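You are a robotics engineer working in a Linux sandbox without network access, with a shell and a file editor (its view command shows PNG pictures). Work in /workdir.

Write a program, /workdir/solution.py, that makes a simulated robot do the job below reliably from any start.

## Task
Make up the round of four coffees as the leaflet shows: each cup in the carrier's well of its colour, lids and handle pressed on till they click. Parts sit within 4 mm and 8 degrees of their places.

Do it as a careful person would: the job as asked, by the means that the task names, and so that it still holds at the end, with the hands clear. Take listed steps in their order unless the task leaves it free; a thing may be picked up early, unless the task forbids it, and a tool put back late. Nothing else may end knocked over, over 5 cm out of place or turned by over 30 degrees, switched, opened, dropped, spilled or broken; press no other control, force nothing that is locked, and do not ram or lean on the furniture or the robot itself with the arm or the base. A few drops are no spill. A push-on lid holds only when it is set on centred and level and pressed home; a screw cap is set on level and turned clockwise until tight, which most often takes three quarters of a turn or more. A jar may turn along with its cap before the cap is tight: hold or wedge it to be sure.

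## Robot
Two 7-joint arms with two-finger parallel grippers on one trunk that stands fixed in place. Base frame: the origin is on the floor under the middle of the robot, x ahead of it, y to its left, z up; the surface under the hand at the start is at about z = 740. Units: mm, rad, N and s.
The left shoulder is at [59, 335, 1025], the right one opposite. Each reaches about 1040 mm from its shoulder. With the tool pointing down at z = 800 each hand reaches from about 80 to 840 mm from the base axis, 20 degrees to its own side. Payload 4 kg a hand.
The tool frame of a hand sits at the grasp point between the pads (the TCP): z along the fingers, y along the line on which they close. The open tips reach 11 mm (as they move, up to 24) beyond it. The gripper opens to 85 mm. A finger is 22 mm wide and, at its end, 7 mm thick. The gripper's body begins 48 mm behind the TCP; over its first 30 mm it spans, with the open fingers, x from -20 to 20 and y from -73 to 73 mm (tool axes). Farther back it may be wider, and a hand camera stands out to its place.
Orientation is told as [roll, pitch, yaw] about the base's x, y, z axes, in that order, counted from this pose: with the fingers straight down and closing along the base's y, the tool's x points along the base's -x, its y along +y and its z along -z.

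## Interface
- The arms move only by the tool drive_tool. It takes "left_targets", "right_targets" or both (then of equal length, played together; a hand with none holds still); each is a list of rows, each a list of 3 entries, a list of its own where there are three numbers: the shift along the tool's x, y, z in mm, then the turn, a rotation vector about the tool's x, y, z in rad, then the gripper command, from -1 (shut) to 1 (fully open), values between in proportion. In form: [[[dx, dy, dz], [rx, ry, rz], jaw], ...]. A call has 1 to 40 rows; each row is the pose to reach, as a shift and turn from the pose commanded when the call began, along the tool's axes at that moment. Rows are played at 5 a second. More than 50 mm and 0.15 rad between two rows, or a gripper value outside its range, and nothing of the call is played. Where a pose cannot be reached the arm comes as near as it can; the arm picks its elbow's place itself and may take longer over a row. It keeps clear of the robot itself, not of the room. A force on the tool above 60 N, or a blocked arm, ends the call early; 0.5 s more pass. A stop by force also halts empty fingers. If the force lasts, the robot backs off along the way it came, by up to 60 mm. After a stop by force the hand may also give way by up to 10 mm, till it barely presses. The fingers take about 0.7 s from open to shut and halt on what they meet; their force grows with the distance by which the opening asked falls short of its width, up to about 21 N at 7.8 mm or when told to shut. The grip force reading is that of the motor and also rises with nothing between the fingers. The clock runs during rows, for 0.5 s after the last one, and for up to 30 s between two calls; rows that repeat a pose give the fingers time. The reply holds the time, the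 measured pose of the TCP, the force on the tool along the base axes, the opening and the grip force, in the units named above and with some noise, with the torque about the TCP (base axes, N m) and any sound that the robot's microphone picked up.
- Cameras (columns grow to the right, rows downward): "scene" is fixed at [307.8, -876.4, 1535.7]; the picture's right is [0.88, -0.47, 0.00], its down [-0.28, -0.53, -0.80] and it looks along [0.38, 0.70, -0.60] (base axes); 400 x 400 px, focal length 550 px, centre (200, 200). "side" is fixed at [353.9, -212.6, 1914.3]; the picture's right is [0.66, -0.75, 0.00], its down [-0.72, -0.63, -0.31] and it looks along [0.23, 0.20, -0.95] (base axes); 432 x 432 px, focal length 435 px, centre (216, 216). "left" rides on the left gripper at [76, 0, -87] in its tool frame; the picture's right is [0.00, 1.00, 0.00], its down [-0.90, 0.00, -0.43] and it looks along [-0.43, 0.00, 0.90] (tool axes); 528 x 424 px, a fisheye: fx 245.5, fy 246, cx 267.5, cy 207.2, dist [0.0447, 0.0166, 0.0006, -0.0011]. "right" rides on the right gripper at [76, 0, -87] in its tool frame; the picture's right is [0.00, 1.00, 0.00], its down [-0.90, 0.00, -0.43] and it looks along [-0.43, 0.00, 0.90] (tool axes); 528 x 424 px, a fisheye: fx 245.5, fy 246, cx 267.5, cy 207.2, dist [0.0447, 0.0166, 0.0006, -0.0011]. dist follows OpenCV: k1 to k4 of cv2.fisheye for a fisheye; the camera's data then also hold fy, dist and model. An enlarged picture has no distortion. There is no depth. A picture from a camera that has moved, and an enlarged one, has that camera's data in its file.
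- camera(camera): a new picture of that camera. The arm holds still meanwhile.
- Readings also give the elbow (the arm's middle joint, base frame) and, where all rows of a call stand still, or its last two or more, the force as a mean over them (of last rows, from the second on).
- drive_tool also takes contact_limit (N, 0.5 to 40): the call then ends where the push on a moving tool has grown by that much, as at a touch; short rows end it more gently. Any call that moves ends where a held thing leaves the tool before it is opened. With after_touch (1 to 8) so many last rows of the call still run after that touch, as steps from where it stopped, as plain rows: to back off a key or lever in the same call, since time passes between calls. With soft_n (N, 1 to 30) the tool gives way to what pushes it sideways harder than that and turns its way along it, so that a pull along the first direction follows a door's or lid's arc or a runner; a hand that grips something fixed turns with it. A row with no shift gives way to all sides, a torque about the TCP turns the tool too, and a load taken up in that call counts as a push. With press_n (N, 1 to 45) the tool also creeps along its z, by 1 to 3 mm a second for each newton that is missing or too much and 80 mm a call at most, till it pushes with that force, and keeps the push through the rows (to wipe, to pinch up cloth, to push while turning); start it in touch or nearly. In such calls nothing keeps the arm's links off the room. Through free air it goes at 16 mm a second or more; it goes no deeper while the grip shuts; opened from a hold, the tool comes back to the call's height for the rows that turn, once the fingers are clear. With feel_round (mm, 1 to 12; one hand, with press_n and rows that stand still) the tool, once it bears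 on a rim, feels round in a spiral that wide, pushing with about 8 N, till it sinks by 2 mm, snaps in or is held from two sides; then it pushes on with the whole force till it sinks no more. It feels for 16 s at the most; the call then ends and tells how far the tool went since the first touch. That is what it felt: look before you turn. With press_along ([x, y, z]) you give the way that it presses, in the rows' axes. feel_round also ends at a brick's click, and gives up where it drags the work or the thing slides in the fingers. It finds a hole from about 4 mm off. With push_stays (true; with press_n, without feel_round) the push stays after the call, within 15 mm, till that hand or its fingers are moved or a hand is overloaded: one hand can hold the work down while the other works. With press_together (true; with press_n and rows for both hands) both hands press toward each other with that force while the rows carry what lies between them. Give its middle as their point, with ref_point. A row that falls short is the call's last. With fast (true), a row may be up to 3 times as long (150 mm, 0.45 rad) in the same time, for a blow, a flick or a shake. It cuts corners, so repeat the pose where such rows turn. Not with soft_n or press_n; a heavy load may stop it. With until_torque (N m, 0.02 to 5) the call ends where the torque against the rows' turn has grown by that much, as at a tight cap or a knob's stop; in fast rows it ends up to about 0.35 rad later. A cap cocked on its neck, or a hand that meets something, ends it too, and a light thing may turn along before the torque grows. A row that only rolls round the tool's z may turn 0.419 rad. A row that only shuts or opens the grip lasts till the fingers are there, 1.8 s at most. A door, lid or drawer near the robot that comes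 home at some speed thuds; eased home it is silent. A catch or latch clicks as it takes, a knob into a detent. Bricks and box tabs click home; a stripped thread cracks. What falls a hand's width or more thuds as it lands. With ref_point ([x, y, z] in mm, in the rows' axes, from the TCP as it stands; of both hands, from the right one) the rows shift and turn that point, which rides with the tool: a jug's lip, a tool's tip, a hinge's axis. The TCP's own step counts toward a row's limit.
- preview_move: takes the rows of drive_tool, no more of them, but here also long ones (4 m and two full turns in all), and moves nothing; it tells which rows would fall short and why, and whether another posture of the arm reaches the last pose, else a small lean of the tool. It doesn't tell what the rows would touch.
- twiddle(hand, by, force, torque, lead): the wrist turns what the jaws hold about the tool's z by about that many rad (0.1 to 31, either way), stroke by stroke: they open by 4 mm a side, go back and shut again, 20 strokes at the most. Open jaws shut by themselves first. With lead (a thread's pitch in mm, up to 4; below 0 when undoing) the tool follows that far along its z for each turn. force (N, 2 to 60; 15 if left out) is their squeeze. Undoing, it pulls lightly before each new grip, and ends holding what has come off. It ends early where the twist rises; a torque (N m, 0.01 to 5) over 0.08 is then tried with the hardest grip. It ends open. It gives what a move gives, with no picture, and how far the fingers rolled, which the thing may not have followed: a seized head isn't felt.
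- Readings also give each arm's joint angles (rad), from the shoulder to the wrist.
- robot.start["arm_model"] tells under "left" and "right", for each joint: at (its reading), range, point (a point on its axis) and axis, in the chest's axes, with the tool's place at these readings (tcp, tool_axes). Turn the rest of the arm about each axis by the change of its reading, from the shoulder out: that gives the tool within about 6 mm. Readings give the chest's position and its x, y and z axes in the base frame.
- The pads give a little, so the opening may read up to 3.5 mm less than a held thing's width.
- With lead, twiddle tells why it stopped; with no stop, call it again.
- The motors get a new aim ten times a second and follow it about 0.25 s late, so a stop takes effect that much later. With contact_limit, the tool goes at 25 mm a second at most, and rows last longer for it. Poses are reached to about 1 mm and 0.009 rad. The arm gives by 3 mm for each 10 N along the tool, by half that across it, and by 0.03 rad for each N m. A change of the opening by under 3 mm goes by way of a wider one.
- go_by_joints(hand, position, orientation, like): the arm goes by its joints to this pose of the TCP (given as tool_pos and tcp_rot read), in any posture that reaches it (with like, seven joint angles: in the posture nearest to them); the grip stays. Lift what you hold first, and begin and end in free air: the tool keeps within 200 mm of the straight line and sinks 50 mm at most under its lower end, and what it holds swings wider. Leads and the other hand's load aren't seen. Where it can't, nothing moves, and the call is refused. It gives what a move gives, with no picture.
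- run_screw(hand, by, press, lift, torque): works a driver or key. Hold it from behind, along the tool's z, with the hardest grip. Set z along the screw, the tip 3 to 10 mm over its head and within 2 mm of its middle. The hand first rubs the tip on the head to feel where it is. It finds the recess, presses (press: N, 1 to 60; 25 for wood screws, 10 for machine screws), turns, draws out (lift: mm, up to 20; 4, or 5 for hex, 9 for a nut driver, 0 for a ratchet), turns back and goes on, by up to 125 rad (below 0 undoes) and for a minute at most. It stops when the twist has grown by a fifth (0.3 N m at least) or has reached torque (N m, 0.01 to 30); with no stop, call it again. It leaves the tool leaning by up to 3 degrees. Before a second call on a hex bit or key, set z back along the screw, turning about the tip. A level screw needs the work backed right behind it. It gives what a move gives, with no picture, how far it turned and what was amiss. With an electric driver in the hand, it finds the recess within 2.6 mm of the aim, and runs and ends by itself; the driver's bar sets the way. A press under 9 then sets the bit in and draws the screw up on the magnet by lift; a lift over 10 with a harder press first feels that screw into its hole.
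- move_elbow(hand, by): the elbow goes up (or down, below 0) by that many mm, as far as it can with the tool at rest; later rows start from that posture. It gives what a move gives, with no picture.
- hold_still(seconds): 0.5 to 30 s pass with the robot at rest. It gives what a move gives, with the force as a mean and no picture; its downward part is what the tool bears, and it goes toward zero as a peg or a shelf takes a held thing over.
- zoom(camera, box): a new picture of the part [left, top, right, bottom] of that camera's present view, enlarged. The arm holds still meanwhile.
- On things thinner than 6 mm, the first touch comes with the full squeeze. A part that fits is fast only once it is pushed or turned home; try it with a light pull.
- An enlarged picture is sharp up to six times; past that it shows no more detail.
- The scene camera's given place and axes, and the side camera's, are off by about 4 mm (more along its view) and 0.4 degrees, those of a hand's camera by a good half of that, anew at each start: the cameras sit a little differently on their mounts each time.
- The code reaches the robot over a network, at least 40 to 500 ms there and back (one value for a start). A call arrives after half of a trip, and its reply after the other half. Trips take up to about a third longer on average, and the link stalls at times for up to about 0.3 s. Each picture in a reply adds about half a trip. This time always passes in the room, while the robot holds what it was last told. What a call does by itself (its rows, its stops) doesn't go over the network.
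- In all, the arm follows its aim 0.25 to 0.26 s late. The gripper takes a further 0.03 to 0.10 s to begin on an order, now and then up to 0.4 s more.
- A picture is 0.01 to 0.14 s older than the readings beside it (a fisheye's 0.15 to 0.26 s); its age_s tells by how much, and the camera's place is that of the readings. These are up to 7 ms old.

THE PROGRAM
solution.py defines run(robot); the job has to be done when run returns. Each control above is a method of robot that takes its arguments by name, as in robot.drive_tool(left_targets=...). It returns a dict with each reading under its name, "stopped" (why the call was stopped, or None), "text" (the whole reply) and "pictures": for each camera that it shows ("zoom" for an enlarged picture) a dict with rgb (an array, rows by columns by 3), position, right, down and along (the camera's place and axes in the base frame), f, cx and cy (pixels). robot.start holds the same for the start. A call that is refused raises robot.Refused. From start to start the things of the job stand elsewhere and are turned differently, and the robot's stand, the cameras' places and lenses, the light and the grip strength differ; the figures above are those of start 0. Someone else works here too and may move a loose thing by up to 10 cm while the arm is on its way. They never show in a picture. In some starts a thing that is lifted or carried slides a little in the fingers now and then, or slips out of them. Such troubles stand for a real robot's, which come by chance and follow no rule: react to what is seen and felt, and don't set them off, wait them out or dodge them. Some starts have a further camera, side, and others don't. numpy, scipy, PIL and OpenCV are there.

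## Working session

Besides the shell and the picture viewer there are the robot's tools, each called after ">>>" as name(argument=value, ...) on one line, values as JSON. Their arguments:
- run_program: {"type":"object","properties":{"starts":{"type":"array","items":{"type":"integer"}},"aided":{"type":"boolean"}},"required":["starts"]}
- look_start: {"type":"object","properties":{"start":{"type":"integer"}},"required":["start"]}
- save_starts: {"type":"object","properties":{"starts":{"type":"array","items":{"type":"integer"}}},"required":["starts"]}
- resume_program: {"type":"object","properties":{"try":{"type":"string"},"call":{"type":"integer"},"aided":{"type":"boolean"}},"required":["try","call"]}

Start 0 reads:
clock: 0.0
left_tool_pos: [496.1, 220.9, 997.0]
left_tcp_rot: [-0.002, 0.0, 0.0]
left_ft_force: [1.4, -0.3, 0.6]
left_moment: [-0.01, 0.02, 0.0]
left_opening: 85.0
left_grip_force: 0.1
left_joint angles: [-0.206, 0.463, -0.681, 1.532, 0.3, 1.251, 2.625]
left_elbow: [238.3, 376.9, 1404.4]
right_tool_pos: [310.3, -571.7, 1080.3]
right_tcp_rot: [0.0, 0.0, 0.0]
right_ft_force: [0.0, 0.3, -1.0]
right_moment: [-0.04, 0.01, 0.02]
right_opening: 85.5
right_grip_force: 0.0
right_joint angles: [-0.717, 0.089, 0.061, 1.655, -0.005, 1.398, -2.363]
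right_elbow: [84.2, -361.1, 1442.7]
chest position: [-0.1, 0.1, 1025.0]
chest axes: [[1.0, 0.0, 0.0], [0.0, 1.0, 0.0], [0.0, 0.0, 1.0]]
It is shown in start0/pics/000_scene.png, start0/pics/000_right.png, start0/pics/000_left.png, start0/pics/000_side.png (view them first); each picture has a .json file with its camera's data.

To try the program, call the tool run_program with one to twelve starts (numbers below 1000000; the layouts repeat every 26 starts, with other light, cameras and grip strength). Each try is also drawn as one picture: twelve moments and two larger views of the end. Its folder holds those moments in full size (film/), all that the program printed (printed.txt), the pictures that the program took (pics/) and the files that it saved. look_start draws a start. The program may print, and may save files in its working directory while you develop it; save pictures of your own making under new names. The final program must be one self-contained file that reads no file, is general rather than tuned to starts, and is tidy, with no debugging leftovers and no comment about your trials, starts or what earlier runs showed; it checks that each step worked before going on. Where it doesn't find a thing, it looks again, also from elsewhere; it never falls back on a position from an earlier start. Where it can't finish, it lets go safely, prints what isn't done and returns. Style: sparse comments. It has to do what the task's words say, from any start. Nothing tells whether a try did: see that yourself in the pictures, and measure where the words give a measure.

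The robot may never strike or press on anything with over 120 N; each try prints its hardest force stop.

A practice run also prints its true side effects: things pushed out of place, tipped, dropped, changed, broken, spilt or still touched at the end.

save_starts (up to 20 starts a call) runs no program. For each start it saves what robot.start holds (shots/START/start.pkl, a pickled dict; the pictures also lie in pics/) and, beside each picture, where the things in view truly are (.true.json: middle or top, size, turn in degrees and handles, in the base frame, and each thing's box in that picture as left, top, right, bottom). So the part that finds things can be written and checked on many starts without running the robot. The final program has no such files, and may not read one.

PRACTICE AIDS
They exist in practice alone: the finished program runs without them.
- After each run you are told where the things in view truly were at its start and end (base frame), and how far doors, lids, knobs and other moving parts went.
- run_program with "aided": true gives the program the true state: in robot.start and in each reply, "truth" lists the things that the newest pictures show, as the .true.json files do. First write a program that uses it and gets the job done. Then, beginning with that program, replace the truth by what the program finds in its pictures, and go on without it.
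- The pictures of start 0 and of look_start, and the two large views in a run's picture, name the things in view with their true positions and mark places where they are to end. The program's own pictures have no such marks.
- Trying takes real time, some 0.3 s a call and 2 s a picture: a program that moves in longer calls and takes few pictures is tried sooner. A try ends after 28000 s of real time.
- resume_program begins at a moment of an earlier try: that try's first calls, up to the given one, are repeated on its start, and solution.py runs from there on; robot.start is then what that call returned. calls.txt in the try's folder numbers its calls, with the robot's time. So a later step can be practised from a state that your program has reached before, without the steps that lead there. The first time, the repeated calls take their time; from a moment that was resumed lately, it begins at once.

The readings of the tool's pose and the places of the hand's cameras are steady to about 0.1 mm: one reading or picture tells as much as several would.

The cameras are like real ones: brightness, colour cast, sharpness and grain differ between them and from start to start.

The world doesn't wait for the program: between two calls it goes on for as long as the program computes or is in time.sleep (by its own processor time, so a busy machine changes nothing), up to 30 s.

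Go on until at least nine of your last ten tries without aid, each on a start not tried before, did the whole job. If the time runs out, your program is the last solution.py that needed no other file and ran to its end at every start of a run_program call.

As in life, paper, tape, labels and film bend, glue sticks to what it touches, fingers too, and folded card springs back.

```bash
cd /workdir; ls -laR . | head -60; nproc; free -g; python3 -c "import sys,numpy,scipy,cv2;print(sys.version,numpy.__version__,scipy.__version__,cv2.__version__)"
```

```text
.:
total 16
drwxr-xr-x  4 agent agent 4096 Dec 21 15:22 .
drwxr-xr-x 22 root  root  4096 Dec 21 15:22 ..
drwxr-xr-x  2 agent agent 4096 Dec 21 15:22 pics
drwxr-xr-x  3 agent agent 4096 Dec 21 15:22 start0

./pics:
total 8
drwxr-xr-x 2 agent agent 4096 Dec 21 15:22 .
drwxr-xr-x 4 agent agent 4096 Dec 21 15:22 ..

./start0:
total 12
drwxr-xr-x 3 agent agent 4096 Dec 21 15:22 .
drwxr-xr-x 4 agent agent 4096 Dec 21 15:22 ..
drwxr-xr-x 2 agent agent 4096 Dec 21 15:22 pics

./start0/pics:
total 1072
drwxr-xr-x 2 agent agent   4096 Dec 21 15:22 .
drwxr-xr-x 3 agent agent   4096 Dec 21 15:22 ..
-rw-r--r-- 1 agent agent    267 Jan  1  1970 000_left.json
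-rw-r--r-- 1 agent agent 282427 Jan  1  1970 000_left.png
-rw-r--r-- 1 agent agent    269 Jan  1  1970 000_right.json
-rw-r--r-- 1 agent agent 274518 Jan  1  1970 000_right.png
-rw-r--r-- 1 agent agent    197 Jan  1  1970 000_scene.json
-rw-r--r-- 1 agent agent 240131 Jan  1  1970 000_scene.png
-rw-r--r-- 1 agent agent    197 Jan  1  1970 000_side.json
-rw-r--r-- 1 agent agent 266340 Jan  1  1970 000_side.png
2
               total        used        free      shared  buff/cache   available
Mem:               3           0           3           0           0           3
Swap:              0           0           0
3.13.15 (main, Aug  5 2026, 12:25:43) [GCC 15.3.0] 2.3.5 1.16.1 4.12.0
```

View /workdir/start0/pics/000_scene.png

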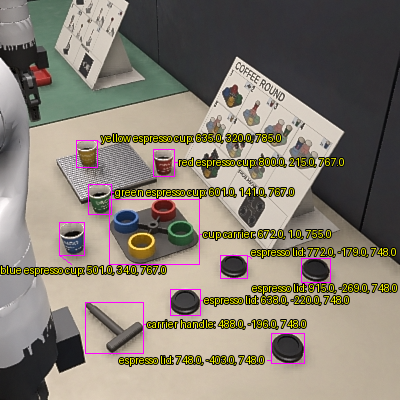

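View /workdir/start0/pics/000_right.png

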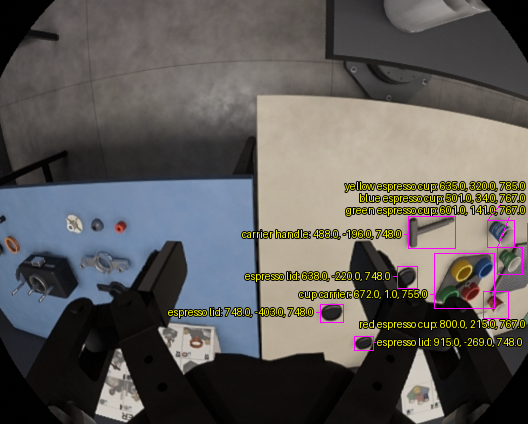

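View /workdir/start0/pics/000_left.png

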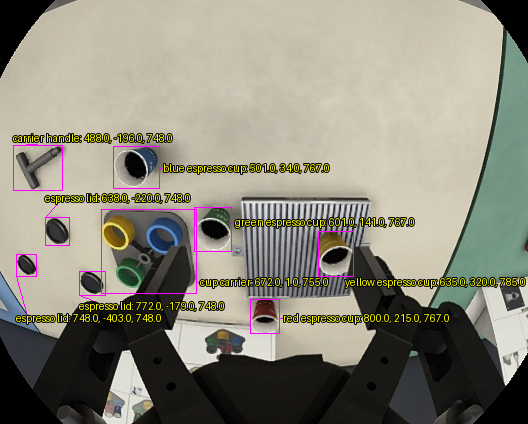

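View /workdir/start0/pics/000_side.png

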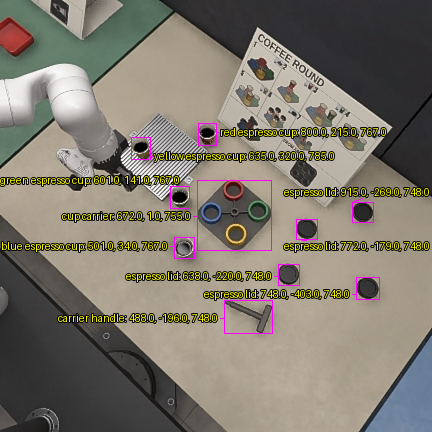

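```bash
cd /workdir; for f in start0/pics/*.json; do echo $f; cat $f; echo; done
cat > solution.py <<'E'
import numpy as np
def run(robot):
    print({k:(v if k not in('pictures','text') else None) for k,v in robot.start.items()})
    print(robot.start['text'])
    for box in ([190,50,350,210],[190,50,280,140],[260,80,350,170],[190,110,280,200],[230,150,320,240],[100,185,210,280],[70,285,160,365],[160,275,210,325],[50,210,100,260]):
        r=robot.zoom(camera='scene',box=box)
        print(r['text'], {k:v for k,v in r['pictures']['zoom'].items() if k!='rgb'}, r['pictures']['zoom']['rgb'].shape)
    for box in ([215,20,395,200],[190,170,280,260],[215,285,285,345]):
        r=robot.zoom(camera='side',box=box)
E
```

```text
start0/pics/000_left.json
{"position": [420.5, 220.9, 1083.6], "right": [-0.0009, 1.0, -0.0], "down": [0.9024, 0.0009, 0.4308], "along": [0.4308, 0.0003, -0.9024], "f": 245.5, "cx": 267.5, "cy": 207.2, "fy": 246.0, "dist": [0.0447, 0.0166, 0.0006, -0.0011], "model": "fisheye", "age_s": 0.167}
start0/pics/000_right.json
{"position": [235.0, -572.6, 1167.2], "right": [-0.0004, 1.0, 0.001], "down": [0.9029, -0.0001, 0.4299], "along": [0.4299, 0.001, -0.9029], "f": 245.5, "cx": 267.5, "cy": 207.2, "fy": 246.0, "dist": [0.0447, 0.0166, 0.0006, -0.0011], "model": "fisheye", "age_s": 0.196}
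start0/pics/000_scene.json
{"position": [307.8, -876.4, 1535.7], "right": [0.8808, -0.4736, 0.0], "down": [-0.2843, -0.5287, -0.7998], "along": [0.3788, 0.7044, -0.6003], "f": 549.5, "cx": 200.0, "cy": 200.0, "age_s": 0.047}
start0/pics/000_side.json
{"position": [353.9, -212.6, 1914.3], "right": [0.6594, -0.7518, 0.0], "down": [-0.7158, -0.6278, -0.3058], "along": [0.2299, 0.2017, -0.9521], "f": 435.4, "cx": 216.0, "cy": 216.0, "age_s": 0.038}
```

>>> run_program(starts=[0], aided=true)

```text
start 0: the program ran to its end; ended at 2 s after 12 calls; force stops 0; side effects: none; picture: runs/001_start0/film.png
truly, at the start (base frame, mm): cup carrier middle [672.0, 1.0, 755.0], turned -91.0 degrees; red espresso cup middle [800.0, 215.0, 767.0], turned -83.0 degrees; green espresso cup middle [601.0, 141.0, 767.0], turned -72.0 degrees; blue espresso cup middle [501.0, 34.0, 767.0], turned 42.0 degrees; yellow espresso cup middle [635.0, 320.0, 785.0], turned 62.0 degrees; espresso lid middle [772.0, -179.0, 748.0], turned -179.0 degrees; espresso lid middle [638.0, -220.0, 748.0], turned -32.0 degrees; espresso lid middle [748.0, -403.0, 748.0], turned -131.0 degrees; espresso lid middle [915.0, -269.0, 748.0], turned 106.0 degrees; carrier handle middle [488.0, -196.0, 748.0], turned 17.0 degrees
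truly, at the end (base frame, mm): cup carrier middle [672.0, 1.0, 755.0], turned -91.0 degrees; red espresso cup middle [800.0, 215.0, 767.0], turned -83.0 degrees; green espresso cup middle [601.0, 141.0, 767.0], turned -72.0 degrees; blue espresso cup middle [501.0, 34.0, 767.0], turned 42.0 degrees; yellow espresso cup middle [635.0, 320.0, 785.0], turned 62.0 degrees; espresso lid middle [772.0, -179.0, 748.0], turned -179.0 degrees; espresso lid middle [638.0, -220.0, 748.0], turned -32.0 degrees; espresso lid middle [748.0, -403.0, 748.0], turned -131.0 degrees; espresso lid middle [915.0, -269.0, 748.0], turned 106.0 degrees; carrier handle middle [488.0, -196.0, 748.0], turned 17.0 degrees
2843, -0.5287, -0.7998]), 'along': array([ 0.3788,  0.7044, -0.6003]), 'f': 1373.7, 'cx': 25.0, 'cy': 375.0, 'age_s': 0.068} (400, 400, 3)
4.44 times; it has an f, cx and cy of its own {'position': array([ 307.8, -876.4, 1535.7]), 'right': array([ 0.8808, -0.4736,  0.    ]), 'down': array([-0.2843, -0.5287, -0.7998]), 'along': array([ 0.3788,  0.7044, -0.6003]), 'f': 2442.2, 'cx': 44.4, 'cy': 666.7, 'age_s': 0.095} (400, 400, 3)
4.44 times; it has an f, cx and cy of its own {'position': array([ 307.8, -876.4, 1535.7]), 'right': array([ 0.8808, -0.4736,  0.    ]), 'down': array([-0.2843, -0.5287, -0.7998]), 'along': array([ 0.3788,  0.7044, -0.6003]), 'f': 2442.2, 'cx': -266.7, 'cy': 533.3, 'age_s': 0.066} (400, 400, 3)
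4.44 times; it has an f, cx and cy of its own {'position': array([ 307.8, -876.4, 1535.7]), 'right': array([ 0.8808, -0.4736,  0.    ]), 'down': array([-0.2843, -0.5287, -0.7998]), 'along': array([ 0.3788,  0.7044, -0.6003]), 'f': 2442.2, 'cx': 44.4, 'cy': 400.0, 'age_s': 0.093} (400, 400, 3)
4.44 times; it has an f, cx and cy of its own {'position': array([ 307.8, -876.4, 1535.7]), 'right': array([ 0.8808, -0.4736,  0.    ]), 'down': array([-0.2843, -0.5287, -0.7998]), 'along': array([ 0.3788,  0.7044, -0.6003]), 'f': 2442.2, 'cx': -133.3, 'cy': 222.2, 'age_s': 0.064} (400, 400, 3)
3.64 times; it has an f, cx and cy of its own {'position': array([ 307.8, -876.4, 1535.7]), 'right': array([ 0.8808, -0.4736,  0.    ]), 'down': array([-0.2843, -0.5287, -0.7998]), 'along': array([ 0.3788,  0.7044, -0.6003]), 'f': 1998.2, 'cx': 363.6, 'cy': 81.8, 'age_s': 0.035} (400, 400, 3)
4.44 times; it has an f, cx and cy of its own {'position': array([ 307.8, -876.4, 1535.7]), 'right': array([ 0.8808, -0.4736,  0.    ]), 'down': array([-0.2843, -0.5287, -0.7998]), 'along': array([ 0.3788,  0.7044, -0.6003]), 'f': 2442.2, 'cx': 577.8, 'cy': -355.6, 'age_s': 0.072} (400, 400, 3)
8.00 times; it has an f, cx and cy of its own {'position': array([ 307.8, -876.4, 1535.7]), 'right': array([ 0.8808, -0.4736,  0.    ]), 'down': array([-0.2843, -0.5287, -0.7998]), 'along': array([ 0.3788,  0.7044, -0.6003]), 'f': 4396.0, 'cx': 320.0, 'cy': -600.0, 'age_s': 0.099} (400, 400, 3)
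8.00 times; it has an f, cx and cy of its own {'position': array([ 307.8, -876.4, 1535.7]), 'right': array([ 0.8808, -0.4736,  0.    ]), 'down': array([-0.2843, -0.5287, -0.7998]), 'along': array([ 0.3788,  0.7044, -0.6003]), 'f': 4396.0, 'cx': 1200.0, 'cy': -80.0, 'age_s': 0.06} (400, 400, 3)
```

>>> save_starts(starts=[0,1,2,3,4,5,6,7,8,9,10,11,12,13,14,15,16,17,18,19])

```text
shots/0: start.pkl, pics/000_scene.true.json, pics/000_right.true.json, pics/000_left.true.json, pics/000_side.true.json
shots/1: start.pkl, pics/000_scene.true.json, pics/000_right.true.json, pics/000_left.true.json, pics/000_side.true.json
shots/2: start.pkl, pics/000_scene.true.json, pics/000_right.true.json, pics/000_left.true.json, pics/000_side.true.json
shots/3: start.pkl, pics/000_scene.true.json, pics/000_right.true.json, pics/000_left.true.json, pics/000_side.true.json
shots/4: start.pkl, pics/000_scene.true.json, pics/000_right.true.json, pics/000_left.true.json, pics/000_side.true.json
shots/5: start.pkl, pics/000_scene.true.json, pics/000_right.true.json, pics/000_left.true.json, pics/000_side.true.json
shots/6: start.pkl, pics/000_scene.true.json, pics/000_right.true.json, pics/000_left.true.json, pics/000_side.true.json
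shots/7: start.pkl, pics/000_scene.true.json, pics/000_right.true.json, pics/000_left.true.json, pics/000_side.true.json
shots/8: start.pkl, pics/000_scene.true.json, pics/000_right.true.json, pics/000_left.true.json, pics/000_side.true.json
shots/9: start.pkl, pics/000_scene.true.json, pics/000_right.true.json, pics/000_left.true.json, pics/000_side.true.json
shots/10: start.pkl, pics/000_scene.true.json, pics/000_right.true.json, pics/000_left.true.json, pics/000_side.true.json
shots/11: start.pkl, pics/000_scene.true.json, pics/000_right.true.json, pics/000_left.true.json, pics/000_side.true.json
shots/12: start.pkl, pics/000_scene.true.json, pics/000_right.true.json, pics/000_left.true.json, pics/000_side.true.json
shots/13: start.pkl, pics/000_scene.true.json, pics/000_right.true.json, pics/000_left.true.json, pics/000_side.true.json
shots/14: start.pkl, pics/000_scene.true.json, pics/000_right.true.json, pics/000_left.true.json, pics/000_side.true.json
shots/15: start.pkl, pics/000_scene.true.json, pics/000_right.true.json, pics/000_left.true.json, pics/000_side.true.json
shots/16: start.pkl, pics/000_scene.true.json, pics/000_right.true.json, pics/000_left.true.json, pics/000_side.true.json
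shots/17: start.pkl, pics/000_scene.true.json, pics/000_right.true.json, pics/000_left.true.json, pics/000_side.true.json
shots/18: start.pkl, pics/000_scene.true.json, pics/000_right.true.json, pics/000_left.true.json, pics/000_side.true.json
shots/19: start.pkl, pics/000_scene.true.json, pics/000_right.true.json, pics/000_left.true.json, pics/000_side.true.json
```

```bash
cd /workdir; ls -R runs/001_start0; cat runs/001_start0/printed.txt | head -c 7000; echo; cat shots/0/pics/000_scene.true.json
```

```text
runs/001_start0:
calls.txt
film
film.png
pics
printed.txt
solution.py

runs/001_start0/film:
00_0s.png
01_0s.png
02_0s.png
03_0s.png
04_0s.png
05_0s.png
06_2s.png
07_2s.png
08_2s.png
09_2s.png
10_2s.png
11_2s.png

runs/001_start0/pics:
000_left.json
000_left.png
000_right.json
000_right.png
000_scene.json
000_scene.png
000_side.json
000_side.png
001_zoom.json
001_zoom.png
002_zoom.json
002_zoom.png
003_zoom.json
003_zoom.png
004_zoom.json
004_zoom.png
005_zoom.json
005_zoom.png
006_zoom.json
006_zoom.png
007_zoom.json
007_zoom.png
008_zoom.json
008_zoom.png
009_zoom.json
009_zoom.png
010_zoom.json
010_zoom.png
011_zoom.json
011_zoom.png
012_zoom.json
012_zoom.png
{'stopped': None, 'text': None, 'clock': 0.0, 'left_tool_pos': [496.1, 220.9, 997.0], 'left_tcp_rot': [-0.002, 0.0, 0.0], 'left_ft_force': [1.4, -0.3, 0.6], 'left_moment': [-0.01, 0.02, 0.0], 'left_opening': 85.0, 'left_grip_force': 0.1, 'left_joint angles': [-0.206, 0.463, -0.681, 1.532, 0.3, 1.251, 2.625], 'left_elbow': [238.3, 376.9, 1404.4], 'right_tool_pos': [310.3, -571.7, 1080.3], 'right_tcp_rot': [0.0, 0.0, 0.0], 'right_ft_force': [0.0, 0.3, -1.0], 'right_moment': [-0.04, 0.01, 0.02], 'right_opening': 85.5, 'right_grip_force': 0.0, 'right_joint angles': [-0.717, 0.089, 0.061, 1.655, -0.005, 1.398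, -2.363], 'right_elbow': [84.2, -361.1, 1442.7], 'chest position': [-0.1, 0.1, 1025.0], 'chest axes': [[1.0, 0.0, 0.0], [0.0, 1.0, 0.0], [0.0, 0.0, 1.0]], 'truth': [{'name': 'cup carrier', 'centre': [672.0, 1.0, 755.0], 'size': [168.0, 168.0, 31.0], 'yaw': -91.0, 'tilt': 0, 'foot_top_z': [740.0, 771.0]}, {'name': 'red espresso cup', 'centre': [800.0, 215.0, 767.0], 'size': [51.0, 50.0, 54.0], 'yaw': -83.0, 'tilt': 0, 'foot_top_z': [740.0, 794.0]}, {'name': 'green espresso cup', 'centre': [601.0, 141.0, 767.0], 'size': [51.0, 50.0, 54.0], 'yaw': -72.0, 'tilt': 0, 'foot_top_z': [740.0, 794.0]}, {'name': 'blue espresso cup', 'centre': [501.0, 34.0, 767.0], 'size': [51.0, 50.0, 54.0], 'yaw': 42.0, 'tilt': 0, 'foot_top_z': [740.0, 794.0]}, {'name': 'yellow espresso cup', 'centre': [635.0, 320.0, 785.0], 'size': [51.0, 50.0, 54.0], 'yaw': 62.0, 'tilt': 0, 'foot_top_z': [758.0, 812.0]}, {'name': 'espresso lid', 'centre': [772.0, -179.0, 748.0], 'size': [57.0, 57.0, 16.0], 'yaw': -179.0, 'tilt': 0, 'foot_top_z': [740.0, 756.0]}, {'name': 'espresso lid', 'centre': [638.0, -220.0, 748.0], 'size': [57.0, 57.0, 16.0], 'yaw': -32.0, 'tilt': 0, 'foot_top_z': [740.0, 756.0]}, {'name': 'espresso lid', 'centre': [748.0, -403.0, 748.0], 'size': [57.0, 57.0, 16.0], 'yaw': -131.0, 'tilt': 0, 'foot_top_z': [740.0, 756.0]}, {'name': 'espresso lid', 'centre': [915.0, -269.0, 748.0], 'size': [57.0, 57.0, 16.0], 'yaw': 106.0, 'tilt': 0, 'foot_top_z': [740.0, 756.0]}, {'name': 'carrier handle', 'centre': [488.0, -196.0, 748.0], 'size': [76.0, 16.0, 121.0], 'yaw': 17.0, 'tilt': 90, 'foot_top_z': [740.0, 756.0]}], 'pictures': None, 'arm_model': {'left': {'at': [-0.20647, 0.46286, -0.67981, 1.5324, 0.2995, 1.25175, 2.62532], 'range': [[-3.05433, 3.05433], [-2.19911, 2.19911], [-3.05433, 3.05433], [0.03491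, 2.53073], [-3.05433, 3.05433], [-2.04204, 2.04204], [-3.05433, 3.05433]], 'point': [[60.0, 330.0, -128.4], [58.9, 335.3, 0.0], [149.5, 360.8, 188.2], [239.0, 374.4, 378.3], [408.6, 271.1, 314.9], [496.1, 221.3, 281.8], [496.1, 221.0, 114.3]], 'axis': [[0.0, 0.0, -1.0], [-0.205, 0.9788, 0.0], [0.437, 0.0915, 0.8948], [0.3912, 0.8765, -0.2807], [0.8261, -0.4688, -0.3126], [0.4935, 0.8698, -0.0005], [0.0007, -0.0009, -1.0]], 'slides': [False, False, False, False, False, False, False], 'tcp': [496.2, 220.9, -27.7], 'tool_axes': [[-1.0, -0.0003, -0.0007], [-0.0003, 1.0, -0.0009], [0.0007, -0.0009, -1.0]]}, 'right': {'at': [-0.7175, 0.08988, 0.06109, 1.65387, -0.00559, 1.39818, -2.36248], 'range': [[-3.05433, 3.05433], [-2.19911, 2.19911], [-3.05433, 3.05433], [0.03491, 2.53073], [-3.05433, 3.05433], [-2.04204, 2.04204], [-3.05433, 3.05433]], 'point': [[60.0, -330.0, -128.4], [56.5, -334.1, 0.0], [66.5, -351.3, 209.5], [85.2, -359.1, 419.0], [235.8, -498.9, 383.2], [310.1, -572.1, 365.0], [310.2, -572.0, 197.5]], 'axis': [[0.0, 0.0, 1.0], [0.6575, 0.7535, 0.0], [-0.0676, 0.059, -0.996], [0.702, 0.7121, -0.0055], [-0.7009, 0.6923, 0.1718], [0.7027, 0.7115, 0.0], [0.0, -0.0001, 1.0]], 'slides': [False, False, False, False, False, False, False], 'tcp': [310.2, -571.9, 55.5], 'tool_axes': [[-1.0, 0.0, 0.0], [0.0, 1.0, 0.0001], [0.0, 0.0001, -1.0]]}}}
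clock: 0.0
left_tool_pos: [496.1, 220.9, 997.0]
left_tcp_rot: [-0.002, 0.0, 0.0]
left_ft_force: [1.4, -0.3, 0.6]
left_moment: [-0.01, 0.02, 0.0]
left_opening: 85.0
left_grip_force: 0.1
left_joint angles: [-0.206, 0.463, -0.681, 1.532, 0.3, 1.251, 2.625]
left_elbow: [238.3, 376.9, 1404.4]
right_tool_pos: [310.3, -571.7, 1080.3]
right_tcp_rot: [0.0, 0.0, 0.0]
right_ft_force: [0.0, 0.3, -1.0]
right_moment: [-0.04, 0.01, 0.02]
right_opening: 85.5
right_grip_force: 0.0
right_joint angles: [-0.717, 0.089, 0.061, 1.655, -0.005, 1.398, -2.363]
right_elbow: [84.2, -361.1, 1442.7]
chest position: [-0.1, 0.1, 1025.0]
chest axes: [[1.0, 0.0, 0.0], [0.0, 1.0, 0.0], [0.0, 0.0, 1.0]]
2.50 times; it has an f, cx and cy of its own {'position': array([ 307.8, -876.4, 1535.7]), 'right': array([ 0.8808, -0.4736,  0.    ]), 'down': array([-0.2843, -0.5287, -0.7998]), 'along': array([ 0.3788,  0.7044, -0.6003]), 'f': 1373.7, 'cx': 25.0, 'cy': 375.0, 'age_s': 0.068} (400, 400, 3)
4.44 times; it has an f, cx and cy of its own {'position': array([ 307.8, -876.4, 1535.7]), 'right': array([ 0.8808, -0.4736,  0.    ]), 'down': array([-0.2843, -0.5287, -0.7998]), 'along': array([ 0.3788,  0.7044, -0.6003]), 'f': 2442.2, 'cx': 44.4, 'cy': 666.7, 'age_s': 0.095} (400, 400, 3)
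4.44 times; it has an f, cx and cy of its own {'position': array([ 307.8, -876.4, 1535.7]), 'right': array([ 0.8808, -0.4736,  0.    ]), 'down': array([-0.2843, -0.5287, -0.7998]), 'along': array([ 0.3788,  0.7044, -0.6003]), 'f': 2442.2, 'cx': -266.7, 'cy': 533.3, 'age_s': 0.066} (400, 400, 3)
4.44 times; it has an f, cx and cy of its own {'position': array([ 307.8, -876.4, 1535.7]), 'right': array([ 0.8808, -0.4736,  0.    ]), 'down': array([-0.2843, -0.5287, -0.7998]), 'along': array([ 0.3788,  0.7044, -0.6003]), 'f': 2442.2, 'cx': 44.4, 'cy': 400.0, 'age_s': 0.093} (400, 400, 3)
4.44 times; it has an f, cx and cy of its own {'position': array([ 307.8, -876.4, 1535.7]), 'right': array([ 0.8808, -0.4736,  0.    ]), 'down': array([-0.2843, -0.5287, -0.7998]), 'along': array([ 0.3788,  0.7044, -0.6003]), 'f': 2442.2, 'cx': -133.3, 'cy': 222.2, 'age_s': 0.064} (400, 400, 3)
3.64 times; it has an f, cx and cy of its own {'position': array([ 307.8, -876.4, 1535.7]), 'right': array([ 0.8808, -0.4736,  0.    ]), 'down': array([-0.2843, -0.5287, -0.7998]), 'along': array([ 0.3788,  0.7044, -0.6003]), 'f': 1998.2, 'cx': 363.6, 'cy': 81.8, 'age_s': 0.035} (400, 400, 3)
4.44 times; it has an f, cx and cy of its own {'position': array([ 307.8, -876.4, 1535.7]), 'right': array([ 0.8808, -0.4736,  0.    ]), 'down': array([-0.2843, -0.5287, -0.7998]), 'along': array([ 0.3788,  0.7044, -0.6003]), 'f': 2442.2, 'cx': 577.8, 'cy': -355.6, 'age_s': 0.072} (400, 400, 3)
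8.00 times; it has an f, cx and cy of its own {'position': array([ 307.8, -876.4, 1535.7]), 'right': array([ 0.8808, -0.4736,  0.    ]), 'down': array([-0.2843, -0.5287, -0.7998]), 'along': array([ 0.3788,  0.7044, -0.6003]), 'f': 4396.0, 'cx': 320.0, 'cy': -600.0, 'age_s': 0.099} (400, 400, 3)
8.00 times; it has an f, cx and cy of its own {'position': array([ 307.8, -876.4, 1535.7]), 'right': array([ 0.8808, -0.4736,  0.    ]), 'down': array([-0.2843, -0.5287, -0.7998]
{"time_s": 0.0, "things": [{"name": "cup carrier", "centre": [672.0, 1.0, 755.0], "size": [168.0, 168.0, 31.0], "yaw": -91.0, "tilt": 0, "foot_top_z": [740.0, 771.0], "box": [109, 199, 199, 264]}, {"name": "red espresso cup", "centre": [800.0, 215.0, 767.0], "size": [51.0, 50.0, 54.0], "yaw": -83.0, "tilt": 0, "foot_top_z": [740.0, 794.0], "box": [153, 149, 174, 176]}, {"name": "green espresso cup", "centre": [601.0, 141.0, 767.0], "size": [51.0, 50.0, 54.0], "yaw": -72.0, "tilt": 0, "foot_top_z": [740.0, 794.0], "box": [88, 184, 111, 214]}, {"name": "blue espresso cup", "centre": [501.0, 34.0, 767.0], "size": [51.0, 50.0, 54.0], "yaw": 42.0, "tilt": 0, "foot_top_z": [740.0, 794.0], "box": [59, 222, 84, 255]}, {"name": "yellow espresso cup", "centre": [635.0, 320.0, 785.0], "size": [51.0, 50.0, 54.0], "yaw": 62.0, "tilt": 0, "foot_top_z": [758.0, 812.0], "box": [76, 140, 97, 167]}, {"name": "espresso lid", "centre": [772.0, -179.0, 748.0], "size": [57.0, 57.0, 16.0], "yaw": -179.0, "tilt": 0, "foot_top_z": [740.0, 756.0], "box": [220, 255, 247, 278]}, {"name": "espresso lid", "centre": [638.0, -220.0, 748.0], "size": [57.0, 57.0, 16.0], "yaw": -32.0, "tilt": 0, "foot_top_z": [740.0, 756.0], "box": [170, 289, 200, 315]}, {"name": "espresso lid", "centre": [748.0, -403.0, 748.0], "size": [57.0, 57.0, 16.0],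 "yaw": -131.0, "tilt": 0, "foot_top_z": [740.0, 756.0], "box": [271, 333, 304, 363]}, {"name": "espresso lid", "centre": [915.0, -269.0, 748.0], "size": [57.0, 57.0, 16.0], "yaw": 106.0, "tilt": 0, "foot_top_z": [740.0, 756.0], "box": [301, 258, 330, 282]}, {"name": "carrier handle", "centre": [488.0, -196.0, 748.0], "size": [76.0, 16.0, 121.0], "yaw": 17.0, "tilt": 90, "foot_top_z": [740.0, 756.0], "box": [85, 302, 143, 353]}]}
```

```bash
cd /workdir; mkdir -p tmp; cat > mont.py <<'E'
import sys,cv2,numpy as np
def mont(files,out,cols=3,scale=1.0):
    ims=[cv2.imread(f) if isinstance(f,str) else f for f in files]
    h=max(i.shape[0] for i in ims);w=max(i.shape[1] for i in ims)
    rows=(len(ims)+cols-1)//cols
    M=np.zeros((rows*h,cols*w,3),np.uint8)
    for k,i in enumerate(ims):
        M[k//cols*h:k//cols*h+i.shape[0],k%cols*w:k%cols*w+i.shape[1]]=i
    if scale!=1: M=cv2.resize(M,None,fx=scale,fy=scale,interpolation=cv2.INTER_CUBIC if scale>1 else cv2.INTER_AREA)
    cv2.imwrite(out,M)
if __name__=='__main__':
    mont(sys.argv[4:],sys.argv[1],int(sys.argv[2]),float(sys.argv[3]))
E
P=runs/001_start0/pics; python3 mont.py tmp/a.png 2 1.6 $P/00[1-4]_zoom.png;  python3 mont.py tmp/b.png 4 1 $P/00[5-9]_zoom.png $P/01[0-2]_zoom.png
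```

```text
(no output)
```

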